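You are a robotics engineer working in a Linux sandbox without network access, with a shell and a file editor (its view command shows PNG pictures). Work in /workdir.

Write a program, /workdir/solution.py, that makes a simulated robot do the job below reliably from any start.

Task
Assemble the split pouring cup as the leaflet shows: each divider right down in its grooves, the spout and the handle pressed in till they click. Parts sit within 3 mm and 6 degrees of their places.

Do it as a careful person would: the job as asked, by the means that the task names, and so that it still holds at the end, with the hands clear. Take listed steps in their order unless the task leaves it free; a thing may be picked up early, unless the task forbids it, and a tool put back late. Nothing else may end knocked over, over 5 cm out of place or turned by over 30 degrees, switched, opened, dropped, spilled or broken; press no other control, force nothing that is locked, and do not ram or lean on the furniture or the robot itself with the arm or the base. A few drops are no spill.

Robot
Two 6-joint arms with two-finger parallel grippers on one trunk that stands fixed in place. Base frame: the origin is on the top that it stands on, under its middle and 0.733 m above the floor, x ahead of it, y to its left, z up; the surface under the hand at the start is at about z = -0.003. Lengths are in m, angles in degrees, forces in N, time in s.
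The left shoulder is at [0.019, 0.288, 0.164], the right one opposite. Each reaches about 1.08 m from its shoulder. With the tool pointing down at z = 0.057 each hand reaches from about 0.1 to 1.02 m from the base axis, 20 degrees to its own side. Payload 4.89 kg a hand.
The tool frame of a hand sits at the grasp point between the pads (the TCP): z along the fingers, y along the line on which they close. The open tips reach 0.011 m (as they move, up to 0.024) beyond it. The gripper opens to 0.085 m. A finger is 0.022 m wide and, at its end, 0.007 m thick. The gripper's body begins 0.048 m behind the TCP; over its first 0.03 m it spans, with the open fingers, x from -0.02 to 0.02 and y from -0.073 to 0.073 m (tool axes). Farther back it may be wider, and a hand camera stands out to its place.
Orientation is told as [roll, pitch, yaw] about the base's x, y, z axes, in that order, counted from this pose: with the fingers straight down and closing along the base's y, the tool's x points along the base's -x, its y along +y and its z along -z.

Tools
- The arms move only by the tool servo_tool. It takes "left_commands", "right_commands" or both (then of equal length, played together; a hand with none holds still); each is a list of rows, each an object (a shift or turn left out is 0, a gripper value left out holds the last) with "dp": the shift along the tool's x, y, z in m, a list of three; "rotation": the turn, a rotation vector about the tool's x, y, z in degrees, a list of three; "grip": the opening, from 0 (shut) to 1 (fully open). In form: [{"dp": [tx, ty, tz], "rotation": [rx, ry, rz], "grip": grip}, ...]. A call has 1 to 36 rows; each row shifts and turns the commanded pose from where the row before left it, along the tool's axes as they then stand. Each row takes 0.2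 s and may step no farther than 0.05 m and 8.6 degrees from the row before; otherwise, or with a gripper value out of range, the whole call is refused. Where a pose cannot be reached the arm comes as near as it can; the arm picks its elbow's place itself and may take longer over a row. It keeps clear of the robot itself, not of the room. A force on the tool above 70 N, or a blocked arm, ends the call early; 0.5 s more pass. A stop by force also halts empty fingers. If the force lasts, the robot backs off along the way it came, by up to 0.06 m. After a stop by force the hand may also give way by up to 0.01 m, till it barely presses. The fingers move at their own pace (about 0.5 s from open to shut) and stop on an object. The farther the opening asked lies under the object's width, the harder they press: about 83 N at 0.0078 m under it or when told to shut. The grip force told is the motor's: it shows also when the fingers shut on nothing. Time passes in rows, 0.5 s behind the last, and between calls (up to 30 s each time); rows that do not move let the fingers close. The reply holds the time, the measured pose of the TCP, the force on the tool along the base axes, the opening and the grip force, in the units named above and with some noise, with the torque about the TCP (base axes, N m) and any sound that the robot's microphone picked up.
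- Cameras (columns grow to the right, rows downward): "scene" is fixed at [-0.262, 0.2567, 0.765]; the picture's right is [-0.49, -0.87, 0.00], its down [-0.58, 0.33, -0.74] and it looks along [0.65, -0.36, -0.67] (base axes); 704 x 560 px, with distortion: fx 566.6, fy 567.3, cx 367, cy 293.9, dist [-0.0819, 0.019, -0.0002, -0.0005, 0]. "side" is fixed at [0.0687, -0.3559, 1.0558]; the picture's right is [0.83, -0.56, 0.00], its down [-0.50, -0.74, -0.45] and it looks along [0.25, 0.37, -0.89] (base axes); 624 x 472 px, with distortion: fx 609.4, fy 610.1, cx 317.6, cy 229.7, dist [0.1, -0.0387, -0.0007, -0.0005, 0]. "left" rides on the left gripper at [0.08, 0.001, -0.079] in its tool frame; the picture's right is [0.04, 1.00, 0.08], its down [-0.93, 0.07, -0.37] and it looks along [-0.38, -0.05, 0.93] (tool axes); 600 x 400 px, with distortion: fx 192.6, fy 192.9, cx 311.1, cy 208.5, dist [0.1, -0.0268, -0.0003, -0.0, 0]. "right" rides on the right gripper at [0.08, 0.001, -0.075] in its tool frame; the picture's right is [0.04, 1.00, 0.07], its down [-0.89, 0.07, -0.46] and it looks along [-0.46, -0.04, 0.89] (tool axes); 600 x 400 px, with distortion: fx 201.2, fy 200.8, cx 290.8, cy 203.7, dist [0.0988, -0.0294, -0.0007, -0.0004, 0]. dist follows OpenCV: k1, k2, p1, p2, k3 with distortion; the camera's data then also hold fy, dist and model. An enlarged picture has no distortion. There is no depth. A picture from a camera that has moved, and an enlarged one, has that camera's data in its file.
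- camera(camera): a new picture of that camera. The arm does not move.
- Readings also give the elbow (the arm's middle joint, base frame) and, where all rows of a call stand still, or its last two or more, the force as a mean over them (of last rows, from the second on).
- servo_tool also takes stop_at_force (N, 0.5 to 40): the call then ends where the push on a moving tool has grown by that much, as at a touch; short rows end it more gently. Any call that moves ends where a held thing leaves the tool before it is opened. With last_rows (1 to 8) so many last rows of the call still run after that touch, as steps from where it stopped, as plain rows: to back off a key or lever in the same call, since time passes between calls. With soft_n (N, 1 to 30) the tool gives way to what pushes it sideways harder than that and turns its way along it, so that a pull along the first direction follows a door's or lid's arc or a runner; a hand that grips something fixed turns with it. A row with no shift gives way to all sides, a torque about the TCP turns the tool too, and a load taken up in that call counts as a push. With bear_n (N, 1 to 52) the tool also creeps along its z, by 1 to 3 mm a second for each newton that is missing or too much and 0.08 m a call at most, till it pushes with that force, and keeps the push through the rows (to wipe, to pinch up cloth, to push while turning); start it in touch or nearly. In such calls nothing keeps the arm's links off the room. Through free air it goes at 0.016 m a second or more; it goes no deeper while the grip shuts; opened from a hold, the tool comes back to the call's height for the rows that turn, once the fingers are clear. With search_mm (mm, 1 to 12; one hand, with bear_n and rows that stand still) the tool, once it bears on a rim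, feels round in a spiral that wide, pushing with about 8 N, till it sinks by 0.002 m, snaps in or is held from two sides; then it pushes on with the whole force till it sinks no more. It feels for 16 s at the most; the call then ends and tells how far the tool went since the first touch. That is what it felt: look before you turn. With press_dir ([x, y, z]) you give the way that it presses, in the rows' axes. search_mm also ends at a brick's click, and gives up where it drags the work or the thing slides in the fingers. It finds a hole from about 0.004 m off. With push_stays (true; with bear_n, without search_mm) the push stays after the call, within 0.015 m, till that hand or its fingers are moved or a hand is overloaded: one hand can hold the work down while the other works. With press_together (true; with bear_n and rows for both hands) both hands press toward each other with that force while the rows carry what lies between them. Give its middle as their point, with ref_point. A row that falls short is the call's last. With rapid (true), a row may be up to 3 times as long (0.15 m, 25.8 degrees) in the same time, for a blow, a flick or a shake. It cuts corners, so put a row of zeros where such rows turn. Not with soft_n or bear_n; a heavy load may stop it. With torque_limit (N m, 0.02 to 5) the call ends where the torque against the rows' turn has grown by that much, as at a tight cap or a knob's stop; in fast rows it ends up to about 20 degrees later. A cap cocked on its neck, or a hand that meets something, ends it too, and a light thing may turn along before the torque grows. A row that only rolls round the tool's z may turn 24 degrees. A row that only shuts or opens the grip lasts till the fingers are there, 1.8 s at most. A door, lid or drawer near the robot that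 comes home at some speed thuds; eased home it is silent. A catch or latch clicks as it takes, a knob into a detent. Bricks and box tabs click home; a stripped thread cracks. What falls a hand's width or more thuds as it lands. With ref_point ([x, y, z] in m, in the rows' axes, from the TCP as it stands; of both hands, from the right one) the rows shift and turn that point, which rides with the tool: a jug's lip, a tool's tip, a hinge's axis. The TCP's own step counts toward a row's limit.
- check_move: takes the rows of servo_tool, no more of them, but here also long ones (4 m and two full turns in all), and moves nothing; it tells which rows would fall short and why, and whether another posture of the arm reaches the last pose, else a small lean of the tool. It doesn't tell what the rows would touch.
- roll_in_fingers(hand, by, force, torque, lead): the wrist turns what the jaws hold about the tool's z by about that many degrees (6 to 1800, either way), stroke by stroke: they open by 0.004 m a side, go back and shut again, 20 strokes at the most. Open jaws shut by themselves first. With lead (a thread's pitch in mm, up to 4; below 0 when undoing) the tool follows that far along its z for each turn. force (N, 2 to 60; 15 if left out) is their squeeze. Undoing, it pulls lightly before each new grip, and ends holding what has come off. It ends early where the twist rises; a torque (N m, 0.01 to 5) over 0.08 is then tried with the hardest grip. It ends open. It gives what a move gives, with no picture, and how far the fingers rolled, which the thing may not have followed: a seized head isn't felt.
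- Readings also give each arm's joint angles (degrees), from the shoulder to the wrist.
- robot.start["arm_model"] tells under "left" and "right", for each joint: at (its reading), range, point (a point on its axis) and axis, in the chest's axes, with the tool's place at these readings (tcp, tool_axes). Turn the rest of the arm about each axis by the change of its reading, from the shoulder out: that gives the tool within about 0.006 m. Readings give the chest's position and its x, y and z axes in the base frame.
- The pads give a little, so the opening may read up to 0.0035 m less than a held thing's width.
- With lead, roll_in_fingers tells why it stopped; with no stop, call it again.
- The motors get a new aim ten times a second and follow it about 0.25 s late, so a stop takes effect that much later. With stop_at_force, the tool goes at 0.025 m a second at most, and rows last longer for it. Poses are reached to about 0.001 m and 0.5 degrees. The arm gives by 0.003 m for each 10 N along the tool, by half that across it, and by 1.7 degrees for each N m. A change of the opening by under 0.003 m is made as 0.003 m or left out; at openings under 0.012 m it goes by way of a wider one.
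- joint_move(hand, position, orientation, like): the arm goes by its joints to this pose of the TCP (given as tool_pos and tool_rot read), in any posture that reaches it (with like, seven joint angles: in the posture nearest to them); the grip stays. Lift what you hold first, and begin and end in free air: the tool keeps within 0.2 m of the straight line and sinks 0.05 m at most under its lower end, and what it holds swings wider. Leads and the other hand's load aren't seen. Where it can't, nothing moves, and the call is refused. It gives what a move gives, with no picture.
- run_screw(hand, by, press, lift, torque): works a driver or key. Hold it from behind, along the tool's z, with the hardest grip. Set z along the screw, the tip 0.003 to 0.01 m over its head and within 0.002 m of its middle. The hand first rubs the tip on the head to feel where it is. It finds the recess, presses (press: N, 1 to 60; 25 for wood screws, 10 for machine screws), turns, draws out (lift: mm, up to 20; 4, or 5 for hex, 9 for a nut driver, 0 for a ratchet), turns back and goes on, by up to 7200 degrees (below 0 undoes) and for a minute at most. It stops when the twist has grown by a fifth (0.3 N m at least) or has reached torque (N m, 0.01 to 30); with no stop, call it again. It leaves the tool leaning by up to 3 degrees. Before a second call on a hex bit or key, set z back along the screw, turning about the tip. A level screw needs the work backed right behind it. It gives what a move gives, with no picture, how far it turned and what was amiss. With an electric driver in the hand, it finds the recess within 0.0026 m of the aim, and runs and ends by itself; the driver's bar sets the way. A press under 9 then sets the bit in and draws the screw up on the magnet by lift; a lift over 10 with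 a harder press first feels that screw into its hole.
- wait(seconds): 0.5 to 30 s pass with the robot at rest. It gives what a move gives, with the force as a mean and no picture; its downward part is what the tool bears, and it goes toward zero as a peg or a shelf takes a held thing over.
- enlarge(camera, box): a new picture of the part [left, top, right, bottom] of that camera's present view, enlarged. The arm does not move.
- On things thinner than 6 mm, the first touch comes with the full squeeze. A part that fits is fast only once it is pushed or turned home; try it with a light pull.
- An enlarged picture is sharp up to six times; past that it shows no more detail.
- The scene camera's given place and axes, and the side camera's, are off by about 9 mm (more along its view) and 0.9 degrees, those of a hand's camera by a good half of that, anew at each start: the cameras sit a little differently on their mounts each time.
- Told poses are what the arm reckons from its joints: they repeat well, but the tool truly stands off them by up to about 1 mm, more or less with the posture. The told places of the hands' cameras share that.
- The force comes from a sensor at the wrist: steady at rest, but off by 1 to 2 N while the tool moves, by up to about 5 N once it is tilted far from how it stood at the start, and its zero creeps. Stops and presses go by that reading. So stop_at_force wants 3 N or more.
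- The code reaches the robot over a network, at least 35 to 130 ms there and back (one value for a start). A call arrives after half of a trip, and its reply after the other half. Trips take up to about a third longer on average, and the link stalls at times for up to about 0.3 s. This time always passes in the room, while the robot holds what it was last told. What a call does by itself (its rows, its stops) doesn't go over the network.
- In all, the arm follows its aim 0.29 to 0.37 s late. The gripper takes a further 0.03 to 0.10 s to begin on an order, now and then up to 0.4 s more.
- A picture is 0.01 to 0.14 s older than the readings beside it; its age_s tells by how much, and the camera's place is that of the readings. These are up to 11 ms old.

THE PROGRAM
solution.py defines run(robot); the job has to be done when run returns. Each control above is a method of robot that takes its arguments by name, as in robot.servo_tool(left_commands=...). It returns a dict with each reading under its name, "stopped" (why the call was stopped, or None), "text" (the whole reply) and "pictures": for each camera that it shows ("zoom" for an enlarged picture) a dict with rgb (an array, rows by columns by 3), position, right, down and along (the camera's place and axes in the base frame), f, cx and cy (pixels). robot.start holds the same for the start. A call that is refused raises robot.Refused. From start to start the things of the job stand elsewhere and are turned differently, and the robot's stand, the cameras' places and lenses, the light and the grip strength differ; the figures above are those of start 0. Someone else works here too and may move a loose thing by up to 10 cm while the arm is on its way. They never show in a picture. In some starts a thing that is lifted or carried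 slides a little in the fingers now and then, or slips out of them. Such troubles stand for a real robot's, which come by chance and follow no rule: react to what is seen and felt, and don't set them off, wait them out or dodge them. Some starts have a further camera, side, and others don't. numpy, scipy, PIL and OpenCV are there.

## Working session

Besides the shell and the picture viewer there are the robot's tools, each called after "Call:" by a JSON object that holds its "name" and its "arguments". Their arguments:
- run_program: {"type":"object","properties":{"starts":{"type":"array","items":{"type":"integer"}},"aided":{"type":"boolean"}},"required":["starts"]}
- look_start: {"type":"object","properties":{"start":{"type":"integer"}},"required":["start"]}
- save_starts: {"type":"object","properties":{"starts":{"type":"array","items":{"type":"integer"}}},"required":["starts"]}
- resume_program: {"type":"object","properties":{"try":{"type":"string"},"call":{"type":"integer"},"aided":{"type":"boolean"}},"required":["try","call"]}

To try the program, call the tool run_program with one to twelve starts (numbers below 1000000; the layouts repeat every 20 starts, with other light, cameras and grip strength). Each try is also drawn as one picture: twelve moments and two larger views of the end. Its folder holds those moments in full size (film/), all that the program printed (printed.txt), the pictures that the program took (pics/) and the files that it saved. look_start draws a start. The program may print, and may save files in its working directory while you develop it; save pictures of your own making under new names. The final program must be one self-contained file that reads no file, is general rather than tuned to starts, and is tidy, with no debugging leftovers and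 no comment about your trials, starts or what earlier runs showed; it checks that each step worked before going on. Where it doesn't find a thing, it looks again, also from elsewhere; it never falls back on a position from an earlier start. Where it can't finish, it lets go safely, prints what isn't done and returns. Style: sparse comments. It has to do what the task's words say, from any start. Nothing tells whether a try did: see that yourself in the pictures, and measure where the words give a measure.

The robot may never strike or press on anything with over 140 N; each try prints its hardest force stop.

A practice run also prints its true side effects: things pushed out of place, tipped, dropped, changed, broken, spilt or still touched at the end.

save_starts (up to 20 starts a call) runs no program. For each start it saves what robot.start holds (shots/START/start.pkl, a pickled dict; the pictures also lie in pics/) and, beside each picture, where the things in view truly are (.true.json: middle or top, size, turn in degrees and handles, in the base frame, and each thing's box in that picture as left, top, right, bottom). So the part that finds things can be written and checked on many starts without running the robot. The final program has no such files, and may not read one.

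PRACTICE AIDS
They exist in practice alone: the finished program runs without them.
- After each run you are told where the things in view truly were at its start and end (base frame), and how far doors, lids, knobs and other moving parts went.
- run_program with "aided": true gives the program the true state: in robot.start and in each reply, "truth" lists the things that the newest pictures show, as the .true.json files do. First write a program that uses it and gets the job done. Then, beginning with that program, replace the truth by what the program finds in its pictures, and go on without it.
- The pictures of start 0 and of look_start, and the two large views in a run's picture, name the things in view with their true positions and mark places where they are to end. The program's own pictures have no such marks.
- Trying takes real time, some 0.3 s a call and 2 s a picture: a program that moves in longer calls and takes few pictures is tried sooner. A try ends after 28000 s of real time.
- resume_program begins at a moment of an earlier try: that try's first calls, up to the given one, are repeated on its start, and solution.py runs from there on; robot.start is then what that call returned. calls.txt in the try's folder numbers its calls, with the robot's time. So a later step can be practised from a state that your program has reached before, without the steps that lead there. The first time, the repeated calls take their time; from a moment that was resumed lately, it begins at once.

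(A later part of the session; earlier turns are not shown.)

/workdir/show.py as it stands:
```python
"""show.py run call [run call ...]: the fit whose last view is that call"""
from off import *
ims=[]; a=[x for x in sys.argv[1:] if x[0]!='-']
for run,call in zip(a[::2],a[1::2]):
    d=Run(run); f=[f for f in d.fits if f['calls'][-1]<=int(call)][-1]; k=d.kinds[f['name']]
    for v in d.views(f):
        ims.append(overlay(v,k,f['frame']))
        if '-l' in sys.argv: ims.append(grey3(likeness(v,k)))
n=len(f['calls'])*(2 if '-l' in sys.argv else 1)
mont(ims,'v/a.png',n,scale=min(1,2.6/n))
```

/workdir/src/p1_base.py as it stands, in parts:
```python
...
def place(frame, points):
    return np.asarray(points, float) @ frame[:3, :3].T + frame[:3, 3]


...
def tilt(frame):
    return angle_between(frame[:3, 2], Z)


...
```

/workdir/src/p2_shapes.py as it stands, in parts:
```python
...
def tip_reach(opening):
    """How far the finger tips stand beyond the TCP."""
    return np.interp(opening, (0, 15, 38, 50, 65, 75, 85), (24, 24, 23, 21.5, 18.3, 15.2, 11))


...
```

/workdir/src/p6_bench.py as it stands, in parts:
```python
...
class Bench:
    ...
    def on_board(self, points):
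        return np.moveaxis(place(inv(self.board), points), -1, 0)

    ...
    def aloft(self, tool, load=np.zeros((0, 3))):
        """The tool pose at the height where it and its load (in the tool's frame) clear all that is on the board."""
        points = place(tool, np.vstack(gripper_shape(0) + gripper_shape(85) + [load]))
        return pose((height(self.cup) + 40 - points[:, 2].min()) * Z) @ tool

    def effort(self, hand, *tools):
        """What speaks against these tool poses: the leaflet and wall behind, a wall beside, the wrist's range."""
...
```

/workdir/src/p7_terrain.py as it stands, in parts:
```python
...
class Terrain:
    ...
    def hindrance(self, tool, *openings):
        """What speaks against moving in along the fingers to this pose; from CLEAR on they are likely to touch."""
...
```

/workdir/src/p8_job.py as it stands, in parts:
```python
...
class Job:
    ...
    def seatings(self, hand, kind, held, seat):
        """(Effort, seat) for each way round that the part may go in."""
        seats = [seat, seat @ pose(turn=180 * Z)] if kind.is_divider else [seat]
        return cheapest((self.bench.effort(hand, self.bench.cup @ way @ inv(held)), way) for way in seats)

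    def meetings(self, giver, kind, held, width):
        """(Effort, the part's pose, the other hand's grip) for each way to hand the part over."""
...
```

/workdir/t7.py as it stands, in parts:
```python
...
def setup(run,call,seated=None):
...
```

```bash
cd /workdir && cat src/p5_robot.py src/p7_terrain.py
```

```text
# ---------------------------------------------------------------- the robot

UPPER_ARM, FOREARM, WRIST_ASIDE, WRIST_AHEAD, WRIST_TO_TCP = 425.0, 392.0, 133.3, 100.0, 242.4


class Hand:
    def __init__(self, rig, name, side):
        self.rig, self.name, self.side = rig, name, side
        self.offset, self.camera_error, self.white = np.zeros(3), np.eye(4), np.ones(3)
        self.base = 1000 * np.add(rig.robot.start["arm_model"][name]["point"][0], rig.readings["chest position"])
        self.lens = rig.robot.camera(camera=name)["pictures"][name]
        self.mount = inv(self.told) @ camera_pose(self.lens)
        self.aim, self.holding = self.told, None

    def reading(self, what):
        return np.array(self.rig.readings[f"{self.name}_{what}"], float)

    @property
    def told(self):
        frame = pose(1000 * self.reading("tool_pos"))
        frame[:3, :3] = Rotation.from_euler("xyz", self.reading("tool_rot"), degrees=True).as_matrix()
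        return frame @ DOWN

    @property
    def pose(self):
        return pose(self.offset) @ self.told

    @property
    def opening(self):
        return 1000 * float(self.reading("gripper_width"))

    @property
    def force(self):
        return self.reading("force")

    @property
    def shortfall(self):
        """How far the tool is off its aim, beyond what the force on it explains; a degree counts as 2 mm."""
        error = inv(self.aim) @ self.told
        return max(norm(error[:3, 3]), 2 * norm(turn_of(error))) - norm(self.force)

    @property
    def load(self):
        """The corners of what it holds, in the tool's frame."""
        return place(self.holding.held, self.holding.kind.corners) if self.holding else np.zeros((0, 3))

    @property
    def pieces(self):
        return placed(self.pose, gripper_shape(self.opening))

    def elbow(self, tool):
        """Where the elbow stands from the arm's base at this tool pose; None if that is out of easy reach."""
        way = place(tool, -WRIST_TO_TCP * Z) - self.base
        ahead = toward(heading(way) + self.side * np.degrees(np.arcsin(min(WRIST_ASIDE / norm(way[:2]), 1))))
        way -= WRIST_AHEAD * unit(np.cross(tool[:3, 2], np.cross(Z, ahead)))
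        span = np.hypot(way @ ahead, way[2])
        if not 230 < span < UPPER_ARM + FOREARM - 25:
            return None
        rise = np.arctan2(way[2], way @ ahead) + np.arccos(
            (UPPER_ARM ** 2 + span ** 2 - FOREARM ** 2) / (2 * UPPER_ARM * span))
        return UPPER_ARM * (np.cos(rise) * ahead + np.sin(rise) * Z)

    def yaw_and_lean(self, frame):
        """Splits a tool pose into a yaw within the wrist's range and the lean that follows it."""
        upright = frame @ DOWN
        yaw = heading((upright[0, 0] + upright[1, 1], upright[1, 0] - upright[0, 1]))
        yaw = wrap(yaw + 40 * self.side) - 40 * self.side
        return yaw, turn_of(pose(turn=-yaw * Z) @ upright)

    def route(self, goals, step):
        """The told poses, one a row, that lead through the goals."""
        route = [self.aim]
        for goal in goals:
            start, goal = route[-1], pose(-self.offset) @ goal
            (yaw0, lean0), (yaw1, lean1) = self.yaw_and_lean(start), self.yaw_and_lean(goal)
            way = goal[:3, 3] - start[:3, 3]
            for count in itertools.count(int(max(norm(way) / step, abs(yaw1 - yaw0) / 8.4)) + 1):
                leg = [pose(start[:3, 3] + t * way, (yaw0 + t * (yaw1 - yaw0)) * Z)
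                       @ pose(turn=lean0 + t * (lean1 - lean0)) @ DOWN for t in np.linspace(0, 1, count + 1)]
                if all(norm(turn_of(inv(a) @ b)) < 8.5 for a, b in zip(leg, leg[1:])):
                    break
            route += leg[1:]
        return route

    def move(self, *goals, **options):
        return self.rig.move({self: goals}, **options)

    def settle(self, goal):
        """Goes to the goal and works off what the arm falls short of it."""
        self.move(goal, step=15)
        for _ in range(3):
            error = inv(self.aim) @ self.told
            if norm(error[:3, 3]) < 0.7 and norm(turn_of(error)) < 0.3:
                return
            self.aim = self.aim @ pose(0.7 * error[:3, 3], 0.7 * turn_of(error))
            self.move(goal)

    def wipe(self, goals, force):
        """Goes slowly through the goals while it bears down with this force; it stops where it meets something."""
        rows = rows_along(self.route(goals, 3))
        for first in range(0, len(rows), 32):
            stopped = self.rig.servo(**{f"{self.name}_commands": [{}] * 4 + rows[first:first + 32]},
                                     bear_n=force, stop_at_force=force + 6)
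            log('wiped', stopped, self.force, (self.pose - goals[-1])[:3, 3])
            if stopped:
                break
        self.aim = self.told

    def grip(self, opening):
        if self.rig.servo(**{f"{self.name}_commands": [{"grip": float(np.clip(opening / 85, 0, 1))}, {}, {}]}):
            self.aim = self.told

    def let_go(self, by):
        """Opens by about so much, and farther while the fingers still squeeze."""
        start, self.holding = self.opening, None
        for more in (0, 1.5, 3.5, 7, 12):
            self.grip(start + by + more)
            log('released', self.opening, self.reading("grasp_force"), self.force)
            if self.reading("grasp_force") < 1.5 and self.opening > min(start + 1, 84):
                break

    def looking_from(self, point, yaw, pitch=0):
        """The tool pose that puts the camera at this point."""
        frame = tool_pose(point, yaw, pitch)
        return frame @ pose(-self.mount[:3, 3])

    def look(self, points=None, margin=0):
        """An enlarged view of the points with a margin round them, or the camera's whole view."""
        size = np.array(np.shape(self.lens["rgb"])[1::-1])
        low, high = np.zeros(2), size
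        if points is not None:
            local = place(inv(self.pose @ self.mount @ self.camera_error), points)
            local = np.vstack([local + margin * way for way in (X, -X, Y, -Y)])
            flat = np.clip(local[:, :2] / np.maximum(local[:, 2:], 20), -1.6, 1.6)
            square = np.minimum((flat ** 2).sum(1, keepdims=True), 3)
            k1, k2 = self.lens.get("dist", (0, 0))[:2]
            pixels = self.lens["f"] * flat * (1 + k1 * square + k2 * square ** 2) + (self.lens["cx"], self.lens["cy"])
            low = np.clip(pixels.min(0), 0, size - 60)
            high = np.clip(pixels.max(0), low + 60, size)
        reply = self.rig.robot.enlarge(camera=self.name, box=[int(v) for v in (*low, *high)])
        view = View(reply["pictures"]["zoom"], self)
        pieces = self.pieces[:-2] + self.rig.other(self).pieces
        return view.hiding([piece for piece in pieces if place(inv(view.pose), piece)[:, 2].min() > 10], 6)


def rows_along(route):
    steps = [inv(a) @ b for a, b in zip(route, route[1:])]
    return [{"dp": (step[:3, 3] / 1000).tolist(), "rotation": turn_of(step).tolist()} for step in steps]


class Rig:
    def __init__(self, robot):
        self.robot, self.readings, self.clicked = robot, robot.wait(seconds=0.5), False
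        self.hands = Hand(self, "left", 1), Hand(self, "right", -1)

    def other(self, hand):
        return self.hands[hand is self.hands[0]]

    def servo(self, **arguments):
        self.readings = self.robot.servo_tool(**arguments)
        self.clicked |= any(sound in str(self.readings.get("heard")) for sound in ("snap", "click"))
        return self.readings["stopped"]

    @staticmethod
    def routes(goals, step):
        routes = {hand: hand.route(way, step) for hand, way in goals.items()}
        count = max(len(route) for route in routes.values()) + 1
        return {hand: route + route[-1:] * (count - len(route)) for hand, route in routes.items()}, count

    def can_move(self, goals):
        routes, count = self.routes(goals, 45)
        picks = np.linspace(0, count - 1, min(count, 37)).round().astype(int)
        reply = self.robot.check_move(**{f"{hand.name}_commands": rows_along([route[i] for i in picks])
                                         for hand, route in routes.items()})
        return "fall short" not in reply["text"]

    def follow(self, goals, step, opening, touch):
        routes, count = self.routes(goals, step)
        for first in range(0, count - 1, 36):
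            arguments = {"stop_at_force": touch} if touch else {}
            for hand, route in routes.items():
                leg = route[first:first + 37]
                arguments[f"{hand.name}_commands"] = rows = rows_along(leg)
                if opening is not None:
                    rows[0]["grip"] = float(np.clip(opening / 85, 0, 1))
            stopped = self.servo(**arguments)
            for hand, route in routes.items():
                hand.aim = route[first:first + 37][-1]
            shortfall = max(hand.shortfall for hand in routes)
            if stopped or shortfall > 4:
                for hand in routes:
                    hand.aim = hand.told
                return stopped, shortfall
        return None, 0

    def move(self, goals, step=45, opening=None, touch=None, leeway=0):
        """Takes each hand through its goals. With touch it feels its way, and tells whether it met that force."""
        stopped, shortfall = self.follow(goals, step, opening, touch)
        if not stopped and 0 < shortfall < 40:
            log('SHORT', shortfall)
            stopped, shortfall = self.follow({hand: way[-1:] for hand, way in goals.items()}, step, None, touch)
        if stopped and touch and "force" in stopped:
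            return True
        if stopped or shortfall > leeway:
            raise Trouble(stopped or "an arm fell short of its aim")
        return False
RUN_UP, GENTLY, CLEAR = 50, 25, 100
SHIFT_PITCH, SHIFT_STEPS = np.array([10, 10, 15]), np.array([34, 22, 12])
SHIFTS = SHIFT_PITCH * lattice(*(np.arange(-steps, steps + 1) for steps in SHIFT_STEPS))


class Terrain:
    """A part that was found, and the room that is left round it. A shift of it is (x, y, turn about its middle)."""

    CELL = 3

    def __init__(self, bench, kind, found):
        self.bench, self.kind, self.found, self.frame = bench, kind, found, found.frame
        self.points, self.middle = place(self.frame, kind.points), place(self.frame, kind.middle)
        self.outline = place(self.frame, filled(kind.shape, 14))
        self.level = bench.on_board(self.points)[2].min()
        radii = norm(place(inv(bench.cup), self.points)[:, :2], axis=1) / bench.scale
        self.on_cup = radii.mean() < RIM_IN or (self.level > 50 and radii.min() < SOCKET_END)
        self.slope = 90 - abs(90 - angle_between(self.frame[:3, 1], Z)) if kind.is_divider else 0
        self.flat = kind.is_divider and self.slope < 4
        self.standing = tilt(self.frame) < 8 and not self.on_cup

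    @cached_property
    def field(self):
        bench = self.bench
        corner = bench.board @ pose((BOARD_FRONT - 70, bench.on_board(self.middle)[1] - 270, -BOARD_THICKNESS))
        grid = place(corner, self.CELL * lattice(range(150), range(180), range(48)))
        grid[..., 2] = np.maximum(grid[..., 2], height(bench.board) + 9)  # stains lie flat, things rise
        views = [view.hiding(bench.cup_pieces() + bench.seated_pieces()) for view in bench.overview + self.found.views]
        taken = spot_obstacles(views, bench.board_top(), placed(self.frame, self.kind.shape), grid)
        taken &= grid[..., 2] < height(bench.cup) + 22
        known = [place(bench.cup, bench.scale * CUP_SOLID), place(bench.board, bench.scale * CUP_BLOCKS)]
        known += [place(bench.cup @ seat, filled(kind.shape, 2)) for kind, seat in bench.seated]
        cells = np.round(place(inv(corner), np.vstack(known)) / self.CELL).astype(int)
        taken[tuple(cells[((cells >= 0) & (cells < taken.shape)).all(1)].T)] = True
        return corner, ramp(self.CELL * distance_transform_edt(~taken), 10, 1.5) ** 2

    def crowding(self, points):
        """For each point: from 0 if it is well clear of the other things to 1 if it meets one."""
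        corner, values = self.field
        return map_coordinates(values, np.moveaxis(place(inv(corner), points), -1, 0) / self.CELL, order=1)

    def hindrance(self, tool, *openings):
        """What speaks against moving in along the fingers to this pose; from CLEAR on they are likely to touch."""
        if self.standing:
            return 0
        points = np.vstack([place(tool @ pose(-back * Z), gripper_points(*openings)) for back in (0, RUN_UP / 3, RUN_UP)])
        if self.bench.above_ground(points).min() < 0.8:
            return np.inf
        crowding = self.crowding(points)
        return 80 * crowding.max() + 5 * np.sqrt(crowding.sum())

    def way_out(self, tool):
        """The first move of the gripped part, after which it can go straight up without taking anything along."""
        if self.standing:
            return 25 * Z
        _, normal, along = self.frame[:3, :3].T
        slopes = unit(Z - normal * normal[2]), along * np.sign(along[2])
        moves = [25 * Z] + [length * slope for slope in slopes for length in (40, 80)]
        moves += [length * (way + 0.2 * Z) for way in toward(np.arange(0, 360, 30)) for length in (15, 35)]
        points = np.vstack([self.points[::3], place(tool, gripper_points(20))[::3]])

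        def cost(move):
            path = np.vstack([np.linspace(0 * Z, move, 7)[1:], np.linspace(move, move + 90 * Z, 16)[1:]])
            swept = points + path[:, None]
            return (self.crowding(swept) ** 4 + self.bench.meets_backdrop(swept)).sum() + norm(move[:2]) / 10

        return min(moves, key=cost)

    def shifting(self, shift):
        return pose(self.middle + shift * (1, 1, 0), shift[2] * Z) @ pose(-self.middle)

    def shifts_to(self, spot, yaw):
        """The shifts that bring a flat divider's middle to this spot of the board, with its width along yaw."""
        way = place(self.bench.board, spot) - self.middle
        return [(*way[:2], wrap(self.bench.yaw + yaw + turn - heading(self.frame[:3, 0]))) for turn in (0, 180)]

    def shifts_to_edge(self):
        """After these a flat divider juts out over the board's edge."""
        bench, shifts = self.bench, []
        spots = [((BOARD_FRONT, y, 0), 180) for y in range(-360, 361, 30)]
        spots += [((x, side * BOARD_SIDE, 0), side * 90) for x in range(-120, 91, 30) for side in (-1, 1)]
        for spot, outward in spots:
            spot = bench.scale * np.array(spot) - 11 * toward(outward)
            if all(norm((spot - bench.on_board(hand.base))[:2]) > 220 for hand in bench.hands):
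                shifts += self.shifts_to(spot, outward)
        return shifts

    def shifts_to_block(self):
        """After these one side of a flat divider is over the block behind the cup."""
        return self.shifts_to((62 * self.bench.scale + self.kind.corners[:, 0].max()) * X, 0)

    def crowding_by_shift(self, body):
        """The sum and the worst of the crowding of these points, which go along with the part, after each shift."""
        results = []
        for turn in SHIFTS[0, 0, :, 2]:
            points = SHIFTS[:, :, :1] * (1, 1, 0) + place(self.shifting(turn * Z), body)
            crowding = np.maximum(self.crowding(points), self.bench.meets_backdrop(points))
            results.append((crowding.sum(2), crowding.max(2)))
        return np.moveaxis(results, 0, -1)

    def free_paths(self, body, goals, on_board):
        """The paths on which the body gets to one of the goals, the freest first, as lists of displacements."""
        crowding, worst = self.crowding_by_shift(body)
        blocked = (worst > 0.95) | (on_board & (self.bench.inside_edge(self.middle + SHIFTS * (1, 1, 0)) < 3))
        tolls, lengths = 2 * crowding + 30 * blocked, norm(lattice(*[(-1, 0, 1)] * 3), axis=-1)
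        costs = np.where(SHIFTS.any(3), np.inf, 0)
        for _ in range(80):
            costs = np.minimum(costs, grey_erosion(costs, structure=-lengths, mode="nearest") + tolls)
        goals = np.reshape(goals, (-1, 3))
        goals = goals[(np.abs(goals) <= SHIFT_PITCH * SHIFT_STEPS).all(1)]
        cells = np.round(goals / SHIFT_PITCH).astype(int) + SHIFT_STEPS
        padded = np.pad(costs, 1, constant_values=np.inf)
        for i in np.argsort((costs + 6 * tolls)[tuple(cells.T)])[:12]:
            trail = [cells[i]]
            while (trail[0] != SHIFT_STEPS).any():
                around = np.where(lengths > 0, padded[tuple(slice(j, j + 3) for j in trail[0])] + lengths, np.inf)
                trail.insert(0, trail[0] + np.unravel_index(around.argmin(), around.shape) - 1)
            trail = tuple(np.transpose(trail))
            log('slide', costs[tuple(cells[i])], goals[i], ''.join(str(int(b)) for b in blocked[trail]))
            if not blocked[trail][5:].any():
                yield [self.shifting(shift) for shift in (*SHIFTS[trail][:-1], goals[i])]

    def slides(self, goals):
        hand = self.middle + 40 * toward(np.arange(0, 360, 30)) + 80 * Z
        return self.free_paths(np.vstack([self.outline, hand]), goals, True)
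```

```bash
cd /workdir && cat src/p6_bench.py src/dev.py src/devdrop.py src/devrun.py mkdrop.py t7.py lq.sh lg.sh
```

```text
# ---------------------------------------------------------------- the bench
# The board's frame lies on the board under the cup, with x toward the leaflet.

BOARD_FRONT, BOARD_BACK, BOARD_SIDE = -189.5, 133, 408
LEAFLET_SIDE, LEAFLET_SLOPE, WALL_BEHIND_BOARD = 240, 1.45, 195
ELBOW_BEYOND_BASE, ELBOW_BEYOND_CUP = 80, 590


class Bench:
    """What is known of the things on the board, and the ways to look at them."""

    def __init__(self, rig):
        self.rig, self.hands = rig, rig.hands
        self.cup, self.upright_cup, self.board, self.scale, self.yaw = None, None, None, 1.0, 0.0
        self.seated, self.overview, self.visited = [], [], []

    def rest(self, *hands):
        goals = {}
        for hand in hands:
            at = place(pose(hand.base, self.yaw * Z), (330, -150 * hand.side, 420))
            if norm(at - hand.pose[:3, 3]) > 10:
                goals[hand] = [tool_pose(at, self.yaw - 60 * hand.side)]
        if goals:
            self.rig.move(goals, leeway=100)

    def reachable(self, hand, *tools):
        self.rest(self.rig.other(hand))
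        return self.rig.can_move({hand: tools})

    def on_board(self, points):
        return np.moveaxis(place(inv(self.board), points), -1, 0)

    def inside_edge(self, points):
        """How far inside the board's edge the points lie."""
        x, y, _ = self.on_board(points) / self.scale
        return self.scale * np.min([x - BOARD_FRONT, BOARD_BACK - x, BOARD_SIDE - np.abs(y)], 0)

    def board_top(self):
        return place(self.board, self.scale * box((BOARD_FRONT + 8, BOARD_BACK - 8), (8 - BOARD_SIDE, BOARD_SIDE - 8), 0))

    def above_ground(self, points):
        return self.on_board(points)[2] + BOARD_THICKNESS * (self.inside_edge(points) < -2.5)

    def meets_backdrop(self, points):
        x, y, z = self.on_board(points)
        behind = x + 0.12 * z + 2 - self.scale * BOARD_BACK
        on_leaflet = (np.abs(y) < LEAFLET_SIDE) & (z + BOARD_THICKNESS < LEAFLET_SLOPE * behind)
        return on_leaflet | (behind > WALL_BEHIND_BOARD)

    def aloft(self, tool, load=np.zeros((0, 3))):
        """The tool pose at the height where it and its load (in the tool's frame) clear all that is on the board."""
        points = place(tool, np.vstack(gripper_shape(0) + gripper_shape(85) + [load]))
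        return pose((height(self.cup) + 40 - points[:, 2].min()) * Z) @ tool

    def effort(self, hand, *tools):
        """What speaks against these tool poses: the leaflet and wall behind, a wall beside, the wrist's range."""
        room = max(ELBOW_BEYOND_BASE, ELBOW_BEYOND_CUP - abs(self.on_board(hand.base)[1]))
        costs = []
        for tool in tools:
            elbow = hand.elbow(tool)
            if elbow is None or self.meets_backdrop(place(tool, gripper_points(20))).any():
                return np.inf
            costs.append(10 * max(hand.side * elbow @ self.board[:3, 1] - room, 0)
                         + 10 * (abs(hand.yaw_and_lean(tool)[0] + 40 * hand.side) / 100) ** 4
                         + 80 * max(hand.side * tool[:3, 2] @ self.board[:3, 1], 0)
                         + norm((tool[:3, 3] - hand.base)[:2]) / 10)
        return max(costs)

    def spot_cup(self):
        """Looks down on the table, from one place after another, for the cup's rim."""
        level = BOARD_THICKNESS + CUP_HEIGHT if self.cup is None else height(self.cup)
        self.rig.move({hand: [pose(max(345 - height(hand.pose), 0) * Z) @ hand.pose] for hand in self.hands}, opening=85)
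        for x, y in ((340, 170), (280, 260), (390, 200)):
            self.rig.move({hand: [hand.looking_from((x, hand.side * y, 435), 0, 15)] for hand in self.hands})
            rings = []
            for hand in self.hands:
                middle = np.array([x, hand.side * (y - 110), level])
                rings.append(find_ring(hand.look([middle], 200), middle, 200, 1.0))
            yield from (centre for score, centre, _ in cheapest(rings)[::-1] if score > 0.4)

    def survey_cup(self):
        """Views the cup from all sides with both hands. The first time, that also calibrates their cameras."""
        for middle in self.spot_cup():
            views, rings = [], []
            for hand in self.hands:
                self.rest(self.rig.other(hand))
                for yaw, pitch, back, rise in ((0, 22, 10, 200), (60, 0, 60, 150), (0, -22, 110, 125),
                                               (-90, 0, 80, 160), (-135, -15, 230, 200)):
                    yaw *= hand.side
                    hand.move(hand.looking_from(middle - back * toward(yaw) + rise * Z, yaw, pitch), leeway=60)
                    view = hand.look(middle + 70 * toward(np.arange(0, 360, 30)), 12 if views else 25)
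                    ring = find_ring(view, middle, 30, 0.5)
                    if ring[0] > (0.55 if self.cup is None else 0.35):
                        middle = middle if views else ring[1]
                        views.append(view)
                        rings.append(ring)
            if all(sum(view.hand is hand for view in views) >= 4 for hand in self.hands):
                if (self.take_bearings if self.cup is None else self.regain_cup)(views, rings):
                    return
        raise Trouble("the cup wasn't found")

    def take_bearings(self, views, rings):
        cup, self.scale, share = calibrate(self.hands, views, rings)
        log('cup', cup[:3, 3], heading(cup[:3, 0]), self.scale, share, len(views), self.hands[0].offset)
        if share < 0.55:
            return False
        self.cup, self.upright_cup, self.yaw = cup, cup, wrap(2 * heading(cup[:3, 0])) / 2
        self.board = pose(cup[:3, 3] - self.scale * CUP_HEIGHT * Z, self.yaw * Z)
        ring = place(self.board, 100 * toward(np.arange(0, 360, 3)))
        for hand in self.hands:
            colours = [view.colours(view.project(ring)) for view in views if view.hand is hand]
            hand.white = np.nanmedian(np.vstack(colours), 0)
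        dev_state(self)
        return True

    def regain_cup(self, views, rings):
        centres = [centre for _, centre, _ in rings]
        yaw = find_cup_turn(views, [pose(at) for at in centres], [self.scale] * len(views), np.arange(-180, 180, 0.5))
        return self.refit_cup(views, [], True, pose(np.median(centres, 0), yaw * Z))

    def refit_cup(self, views, pieces, turning, guess=None, least=0.5):
        """Takes the cup's pose anew from these views, in which the pieces hide some of it; tells if it was there."""
        pieces = [np.maximum(piece, (-np.inf, -np.inf, height(self.cup) - 5)) for piece in pieces + self.seated_pieces()]
        cup, share = track_cup([view.hiding(pieces) for view in views], self.upright_cup if guess is None else guess,
                               self.scale, turning)
        log('cup moved', (inv(self.cup) @ cup)[:3, 3], turn_of(inv(self.cup) @ cup), share)
        if share < least:
            return False
        self.cup = cup
        if tilt(cup) < 0.1:
            self.upright_cup, shift = cup, (cup - self.board)[:3, 3] * (1, 1, 0)
            if 4 < norm(shift) < 15:  # the blocks hold the cup, so the board went with it
                self.board = pose(shift) @ self.board
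        return True

    def cup_pieces(self):
        return [place(self.cup, self.scale * piece) for piece in CUP_SHAPE]

    def seated_pieces(self, only=None):
        return [place(self.cup @ seat, piece) for kind, seat in self.seated if only in (None, kind)
                for piece in kind.shape]

    def watch(self, watcher, points):
        """Two slanting views of the points and the cup."""
        yaws = [self.yaw - watcher.side * yaw for yaw in (112, 158)]
        yaws.sort(key=lambda yaw: abs(yaw - watcher.yaw_and_lean(watcher.pose)[0]))
        middle = np.maximum(points.mean(0), (-np.inf, -np.inf, height(self.cup)))
        views = []
        for yaw in yaws:
            for back in (240, 290, 340):
                post = watcher.looking_from(middle - back * toward(yaw) + 195 * Z, yaw, -15)
                if self.rig.can_move({watcher: [post]}):
                    break
            watcher.move(post, opening=85, leeway=100)
            views.append(watcher.look(np.vstack([points, place(self.cup, CUP_POINTS)]), 12))
        watcher.move(pose((back - 320) * toward(yaw)) @ watcher.pose, leeway=100)
        return views

    def scan(self):
        self.overview, self.visited = [], []
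        for places in ((340, -70), (210, -210), (70, -340)):
            self.rig.move({hand: [hand.looking_from(place(self.board, (0, y, 385)), self.yaw, 18)]
                           for hand, y in zip(self.hands, places)}, opening=85, leeway=100)
            self.overview += [hand.look() for hand in self.hands]

    def sightings(self, kind):
        """(Middle, top) of what looks like a loose part of this kind, the likeliest first."""
        grid = place(self.board, lattice(np.arange(BOARD_FRONT - 60, BOARD_BACK + 20, 4),
                                         np.arange(-BOARD_SIDE - 40, BOARD_SIDE + 40, 4),
                                         np.arange(-BOARD_THICKNESS, 130, 4)))
        known = self.seated_pieces(kind) if kind.colour else self.cup_pieces() + self.seated_pieces()
        views, ranked = [view.hiding(known, 1) for view in self.overview], []
        for weight, middle, top in spot_parts(views, kind, self.board_top(), grid):
            x, y, z = self.on_board(middle)
            on_board = self.inside_edge(middle) > 0 and x < BOARD_BACK - 15
            in_cup = np.hypot(x, y) < RIM_IN and z > CUP_HEIGHT / 2
            if all(norm((middle - point)[:2]) > 30 for point in self.visited):
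                ranked.append((-weight * (20 if in_cup else 1 if on_board else 0.1), middle, top))
        log('lumps', kind.name, [(int(-w), *self.on_board(m).round().astype(int)) for w, m, _ in cheapest(ranked)[:5]])
        return [sighting[1:] for sighting in cheapest(ranked)[:4]]

    def viewpoints(self, middle, top):
        """A hand and three of its poses that look at the spot: from both sides and from above."""
        above = np.append(middle[:2], max(height(self.board) + 235, top + 125))
        plans = []
        for hand, turn in itertools.product(self.hands, (0, 50, 130)):
            yaw = self.yaw - hand.side * turn
            tools = [hand.looking_from(above - back * toward(yaw) + aside * toward(yaw + 90 * hand.side), yaw)
                     for back, aside in ((65, -95), (65, 85), (20, 0))]
            plans.append((self.effort(hand, *tools) + turn / 2, hand, tools))
        for effort, hand, tools in cheapest(plans):
            if effort < 400 and self.reachable(hand, *tools):
                return hand, tools
        return None, []

    def examine(self, kind, middle, top, expected=()):
        """Looks closely for such a part at the spot, standing or lying; None if there is none."""
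        hand, tools = self.viewpoints(middle, top)
        if not hand:
            return None
        if kind.is_divider and norm((middle - self.cup[:3, 3])[:2]) < RIM_OUT:
            standing = height(self.cup) - 3, standing_guesses(kind, np.append(middle[:2], top - TAB_TOP / 2))
        else:
            standing = height(self.board) + STAND_HEIGHT, standing_guesses(kind, middle)
        views, fits, earlier = [], [], list(expected)
        for posts, (floor, guesses) in ((tools[:2], standing), (tools[2:], (-np.inf, lying_guesses(kind, middle)))):
            for post in posts:
                hand.move(post, opening=85)
                views.append(hand.look([middle], 80).hiding(self.seated_pieces(kind), 1))
            tune_colour(views, kind)
            frame, shares = locate_part(views, kind, earlier + guesses, floor)
            dev_fit('find', views, kind, frame, shares, self.board)
            earlier.append(frame)
            if shares.mean() > 0.45 and np.percentile(self.above_ground(place(frame, kind.points)), 3) > -4:
                fits.append((-shares.sum(), Find(frame, floor, views)))
                if shares.mean() > 0.65 and tilt(frame) < 8:
                    break
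        return cheapest(fits)[0][1] if fits else None

    def find(self, kind, expected=None):
        """A loose part of this kind; it is sought first in the pose that is expected."""
        for again in range(2):
            if again or not self.overview:
                self.scan()
            spots = self.sightings(kind) + ([(place(self.cup, 15 * Z), height(self.cup) + 30)] if again else [])
            if expected is not None and not again:
                spots.insert(0, (place(expected, kind.middle), place(expected, kind.corners)[:, 2].max(), [expected]))
            for spot in spots:
                found = self.examine(kind, *spot)
                if found:
                    self.visited.append(place(found.frame, kind.middle))
                    return found
        raise Lost(f"no {kind.name} was found")


import pickle as _pickle, time as _time
np.set_printoptions(precision=2, suppress=True, linewidth=200, legacy='1.25')
_clock = [0]
def log(*a):
    with open('log.txt', 'a') as f:
        print(f'[{_clock[0]}]', *[round(float(x), 3) if isinstance(x, (float, np.floating)) else x for x in a], file=f)
class Recorder:
    def __init__(self, robot):
        self.robot, self.start, self.Refused = robot, robot.start, robot.Refused
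        self.file = open('record.pkl', 'wb'); self.dump('start', {}, dict(robot.start, pictures={}))
    def dump(self, name, kw, reply):
        reply = dict(reply, pictures={c: dict(p, rgb=cv2.imencode('.png', p['rgb'])[1]) for c, p in reply.get('pictures', {}).items()})
        _pickle.dump((name, kw, reply), self.file); self.file.flush()
    def __getattr__(self, name):
        def call(**kw):
            reply = getattr(self.robot, name)(**kw); _clock[0] += 1
            self.dump(name, kw, reply)
            extra = [l for l in reply['text'].split('\n') if not l.startswith(('left_', 'right_', 'left j', 'right j', 'chest', 'time_s', 'taken')) and 'cx and cy' not in l and 'in reach' not in l and 'as much as was asked' not in l and 'mean' not in l and 'stops so far' not in l]
            if extra: log('   >>', reply.get('time_s'), extra)
            return reply
        return call
_fits = []
def _hand(h): return dict(offset=h.offset, camera_error=h.camera_error, mount=h.mount, name=h.name, side=h.side, white=h.white)
_bench = []
def dev_state(job):
    _bench.append(job)
    _pickle.dump(dict(cup=job.cup, scale=job.scale, yaw=job.yaw, board=job.board, hands={h.name: _hand(h) for h in job.hands}), open('cal.pkl', 'wb'))
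def dev_fit(tag, views, kind, frame, shares, ref):
    e = inv(ref) @ frame
    log(tag, kind.name, views[0].hand.name, np.array(shares), 'd', (place(e, kind.middle) - (0 if tag in ('find', 'pre') else kind.middle)).round(1), 'r', turn_of(e).round(1))
    _fits.append(dict(cup=_bench[0].cup, seated=[(k.name, s) for k, s in _bench[0].seated], tag=tag, name=kind.name, frame=frame, ref=ref, shares=shares, calls=[v.call for v in views], hidden=[np.packbits(v.hidden > 0) for v in views]))
    _pickle.dump(_fits, open('fits.pkl', 'wb'))
_view_init = View.__init__
def _init(self, *a):
    _view_init(self, *a); self.call = _clock[0]
View.__init__ = _init
dev_robot = Recorder
_rng = np.random.default_rng(); _seen = []
def dev_steps(steps): return steps
def dev_drop(job, hand, seat):
    if any(seat is s for s in _seen): return
    _seen.append(seat); kind, held = hand.holding
    if _rng.random() >= ({'w':1,'m':1,'n':1,'s':1,'h':1}).get(kind.name[0], 0): return
    seat = job.seatings(hand, kind, held, seat)[0][1]
    route = hand.route([job.bench.aloft(job.bench.cup @ seat @ inv(held), place(held, kind.corners))], GENTLY)
    t = _rng.uniform(0.05, 1.0); n = int(np.clip(round(t * (len(route) - 1)), 1, len(route) - 1))
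    rows = rows_along(route[:n + 1]) + [{}]; rows[-2]['grip'] = (hand.opening + 8) / 85
    job.rig.servo(**{hand.name + '_commands': rows}); hand.aim = route[n]; hand.grip(0)
    raise Trouble(f"test drop at {t:.2f}")
dev_robot = Recorder
def dev_steps(steps): return steps
def dev_drop(job, hand, seat): pass
"""mkdrop.py 'steps expr' 'drop-prob dict' lo hi"""
import sys,os
open('src/devdrop.py','w').write(f'''dev_robot = Recorder
_rng = np.random.default_rng(); _seen = []
def dev_steps(steps): return {sys.argv[1]}
def dev_drop(job, hand, seat):
    if any(seat is s for s in _seen): return
    _seen.append(seat); kind, held = hand.holding
    if _rng.random() >= ({sys.argv[2]}).get(kind.name[0], 0): return
    seat = job.seatings(hand, kind, held, seat)[0][1]
    route = hand.route([job.bench.aloft(job.bench.cup @ seat @ inv(held), place(held, kind.corners))], GENTLY)
    t = _rng.uniform({sys.argv[3]}, {sys.argv[4]}); n = int(np.clip(round(t * (len(route) - 1)), 1, len(route) - 1))
    rows = rows_along(route[:n + 1]) + [{{}}]; rows[-2]['grip'] = (hand.opening + 8) / 85
    job.rig.servo(**{{hand.name + '_commands': rows}}); hand.aim = route[n]; hand.grip(0)
    raise Trouble(f"test drop at {{t:.2f}}")
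''')
os.system('./mk.sh src/devdrop.py')
"""t7.py run call: plan offline for the part found there"""
from off import *
import time
def log(*a): print(*[round(float(x),1) if isinstance(x,(float,np.floating)) else x for x in a])
import off; off.log=log
def setup(run,call,seated=None):
    d=Run(run); f=[f for f in d.fits if f['calls'][-1]<=call and f['tag']=='find']; f=max([g for g in f if g['calls']==f[-1]['calls']],key=lambda g:np.mean(g['shares']))
    rig=Rig.__new__(Rig); hs=[]
    for n in ('left','right'):
        h=Hand.__new__(Hand); h.__dict__.update(vars(d.hands[n])); h.rig=rig
        h.base=1000*np.add(d.R[0][2]['arm_model'][n]['point'][0],d.R[1][2]['chest position']); hs.append(h)
    rig.hands=tuple(hs); rig.can_move=lambda g:True
    job=Job.__new__(Job); job.rig=rig; job.missed=[]; b=job.bench=Bench(rig); b.rest=lambda *a:None
    b.cup,b.board,b.scale,b.yaw=f.get('cup',d.cup),d.board,d.scale,d.yaw
    steps=leaflet_steps(d.scale)
    n=sum(1 for g in d.fits if g['tag']=='seated' and g['calls'][-1]<call and np.mean(g['shares'])>.5)
    b.seated=[(d.kinds[k],s) for k,s in f['seated']] if 'seated' in f else steps[:n]
    ov=[i for i in range(1,f['calls'][0]) if d.R[i][0]=='enlarge' and d.R[i][1]['box']==[0,0,600,400]][-6:]
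    b.overview=[d.view(i) for i in ov]
    k,seat=[s for s in steps if s[0].name==f['name']][0]
    return d,job,Terrain(b,k,Find(f['frame'],-np.inf,d.views(f))),seat
def picture(T,path=(),tool=None,opening=20):
    corner,val=T.field; b=T.bench
    H=((val>.9)*np.arange(val.shape[2])).max(2)*5
    im=cv2.resize(cv2.applyColorMap(H.astype(np.uint8),cv2.COLORMAP_TURBO),None,fx=4,fy=4,interpolation=cv2.INTER_NEAREST)
    def poly(p,c): cv2.polylines(im,[cv2.convexHull(((place(inv(corner),p)[:,1::-1]/3+.5)*4).astype(np.int32))],True,c,1)
    poly(place(b.board,b.scale*box((BOARD_FRONT,BOARD_BACK),(-BOARD_SIDE,BOARD_SIDE),0)),(128,128,128))
    for s in list(path[::3])+list(path[-1:]):
        for p in placed(s@T.found.frame,T.kind.shape): poly(p,(160,160,160))
    for p in placed(T.found.frame,T.kind.shape): poly(p,(255,255,255))
    if tool is not None:
        for i in (0,4): poly(place(tool,gripper_shape(opening)[i]),(255,0,255))
    return np.ascontiguousarray(im[::-1,::-1])
if __name__=='__main__':
    ims=[]; a=sys.argv[1:]
    for run,call in zip(a[::2],a[1::2]):
        d,job,T,seat=setup(run,int(call)); t=time.time(); T.field
        print('==',run,call,T.kind.name,T.standing,T.flat,T.on_cup,T.bench.on_board(T.middle),round(time.time()-t,1)); t=time.time()
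        g=job.choose_grasp(T,T.found.frame,seat,CLEAR if T.slope<25 else 1.6*CLEAR); print('t',round(time.time()-t,1))
        if g: print('out',T.way_out(g.tool)); ims.append(picture(T,(),g.tool,g.grip.opening))
        else:
            lead=job.leader
            def leader(o):
                p=lead(o)
                if p: ims.append(picture(T,[t@inv(p[1][0]) for t in p[1]],p[1][0],30)); raise StopIteration
            job.leader=leader
            try: job.rearrange(T,seat); print('no slide'); g=job.choose_grasp(T,T.found.frame,seat,2*CLEAR); ims.append(picture(T,(),g and g.tool,g.grip.opening if g else 0))
            except StopIteration: pass
        print('t',round(time.time()-t,1))
    mont(ims,'v/a.png',3 if len(ims)>4 else 2,scale=0.75)
#!/bin/bash
# the recovery steps of a log, briefly
./lg.sh $1 ${2:-0} ${3:-99999} "push|lumps|pre |released|cup moved|held |fall short|down|terrain|hindrance 0 \[|SHORT|meeting|thud|>> .*stopped|way out \[ 0. +0. 25" | python3 -c "
import sys,re
L=[l.rstrip() for l in sys.stdin]; out=[]
def sh(l): return sum(map(float,re.search(r'\[([\d. ]+)\] d',l).group(1).split()))
for l in L:
    k=l.split()[1]
    if out and k==out[-1].split()[1] and (k in('plan','slide','touch') or k=='find' and l.split()[0]==out[-1].split()[0]):
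        if k!='find' or sh(l)>sh(out[-1]): out[-1]=l
    elif k=='slide' and len(out)>1 and out[-1].split()[1]=='plan' and out[-2].split()[1]=='slide': out[-2:]=[l]
    else: out.append(l)
print('\n'.join(re.sub(r'(\d\d)\.\d+',r'\1',l)[:115] for l in out))"
#!/bin/bash
# lg.sh RUN [from [to [extra exclude]]]
awk -v a=${2:-0} -v b=${3:-99999} '{n=substr($1,2)+0; if(n>=a&&n<=b) print}' runs/$1/log.txt | grep -vE "askew|crown|\['stops so far[^']*'\]|${4:-zzzz}" | sed 's/; the commanded pose is now the measured one//; s/(the readings are from after the stop)//; s/array//; s/  */ /g; s/ divider//' | cut -c1-150
```

```bash
cd /workdir && cat > t8.py <<'EOF'
"""t8.py run call: the best grip of each sort for the part found there"""
from t7 import *
a=sys.argv[1:]
for run,call in zip(a[::2],a[1::2]):
    d,job,T,seat=setup(run,int(call)); k=T.kind
    print('==',run,call,k.name,'slope',round(T.slope),'up',(inv(T.frame)[:3,2]).round(2),T.bench.on_board(T.middle).round())
    rows=[]
    for g in k.grips+k.spare_grips:
        tool=T.frame@g.tool; sl=180-tilt(tool)
        if sl<75:
            h=T.hindrance(tool,g.width,g.opening)
            rows.append((h,sl,g))
    seen={}
    for h,sl,g in sorted(rows,key=lambda r:r[0]):
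        key=(g in k.grips,round(g.width),tuple(np.round(place(g.tool,tip_reach(g.width)*Z)/25)))
        if key in seen or h>200: continue
        seen[key]=1
        tool=T.frame@g.tool; held=inv(g.tool)
        ef=[job.bench.effort(hh,tool,job.bench.aloft(tool,place(held,k.corners))) for hh in job.rig.hands]
        sq=[(job.seatings(hh,k,held,seat) if g in k.grips else job.meetings(hh,k,held,g.width))[:1] for hh in job.rig.hands]
        print(round(h),'slant',round(sl),'cost',round(g.cost),key[:2],place(g.tool,tip_reach(g.width)*Z).round(),g.tool[:3,2].round(2),np.round(ef),[round(s[0][0]) if s and np.isfinite(s[0][0]) else None for s in sq])
        if len(seen)>6: break
EOF
python3 t8.py 015_start15 335 015_start15 458 015_start15 1056; python3 show.py 015_start15 335 458 1056
```

```text
== 015_start15 335 medium divider slope 52 up [-0.    0.62  0.79] [  -2. -193.   36.]
138 slant 71 cost 75 (True, 2) [-31.   0.  50.] [ 0.91  0.   -0.42] [inf inf] [119, 133]
143 slant 60 cost 55 (True, 2) [32.  0. 62.] [-0.77  0.   -0.64] [ 86. 113.] [108, 121]
148 slant 71 cost 8 (False, 2) [-28.   0.  46.] [ 0.91  0.   -0.42] [inf inf] [129, 135]
162 slant 53 cost 15 (False, 2) [-31.   0.  21.] [ 0.64  0.   -0.77] [inf inf] [164, 159]
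165 slant 53 cost 15 (False, 2) [31.  0. 42.] [-0.64  0.   -0.77] [ 91. 113.] [181, 180]
176 slant 32 cost 77 (False, 30) [ 0. -4. 85.] [ 0.   -0.94 -0.34] [116.  inf] [180, 173]
181 slant 41 cost 49 (True, 2) [ 0.  0. 85.] [-0.26  0.   -0.97] [102. 118.] [60, 76]
== 015_start15 458 medium divider slope 39 up [-0.01 -0.78  0.63] [  52. -186.   31.]
119 slant 53 cost 49 (True, 2) [ 0.  0. 85.] [-0.26  0.   -0.97] [ 56. 105.] [60, 76]
120 slant 56 cost 48 (True, 2) [35.  0. 60.] [-0.42  0.   -0.91] [inf inf] [57, 92]
122 slant 51 cost 40 (True, 2) [38.  0. 59.] [ 0.  0. -1.] [inf inf] [40, 51]
133 slant 62 cost 15 (False, 2) [31.  0. 21.] [-0.64  0.   -0.77] [inf inf] [181, 180]
139 slant 62 cost 15 (False, 2) [31.  0. 42.] [-0.64  0.   -0.77] [inf inf] [181, 180]
144 slant 51 cost 60 (False, 30) [ 0. -8. 78.] [ 0.  0. -1.] [ 75. 105.] [211, 206]
167 slant 59 cost 77 (False, 30) [ 0.  4. 88.] [0.   0.94 0.34] [128.  inf] [141, 147]
== 015_start15 1056 narrow divider slope 90 up [ 0. -0.  1.] [28.  3. 51.]
50 slant 70 cost 77 (False, 30) [ 0.  4. 85.] [ 0.    0.94 -0.34] [inf inf] [191, 196]
119 slant 0 cost 34 (True, 2) [ 0.  0. 85.] [ 0.  0. -1.] [45. 89.] [41, 55]
153 slant 70 cost 55 (False, 69) [ 0.  6. 57.] [ 0.    0.94 -0.34] [inf inf] [None, None]
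153 slant 70 cost 55 (False, 69) [ 0.  6. 12.] [ 0.    0.94 -0.34] [inf inf] [170, 177]
153 slant 70 cost 55 (False, 69) [ 0.  6. 35.] [ 0.    0.94 -0.34] [inf inf] [None, None]
158 slant 0 cost 40 (True, 2) [-28.   0.  59.] [ 0.  0. -1.] [47. 86.] [43, 58]
162 slant 0 cost 40 (True, 2) [28.  0. 59.] [ 0.  0. -1.] [67. 59.] [43, 58]Traceback (most recent call last):
  File "/workdir/show.py", line 5, in <module>
    d=Run(run); f=[f for f in d.fits if f['calls'][-1]<=int(call)][-1]; k=d.kinds[f['name']]
  File "/workdir/off.py", line 9, in __init__
    s.name=run; s.__dict__.update(pickle.load(open(f'runs/{run}/cal.pkl','rb')))
                                              ~~~~^^^^^^^^^^^^^^^^^^^^^^^^^^^^
FileNotFoundError: [Errno 2] No such file or directory: 'runs/458/cal.pkl'
```

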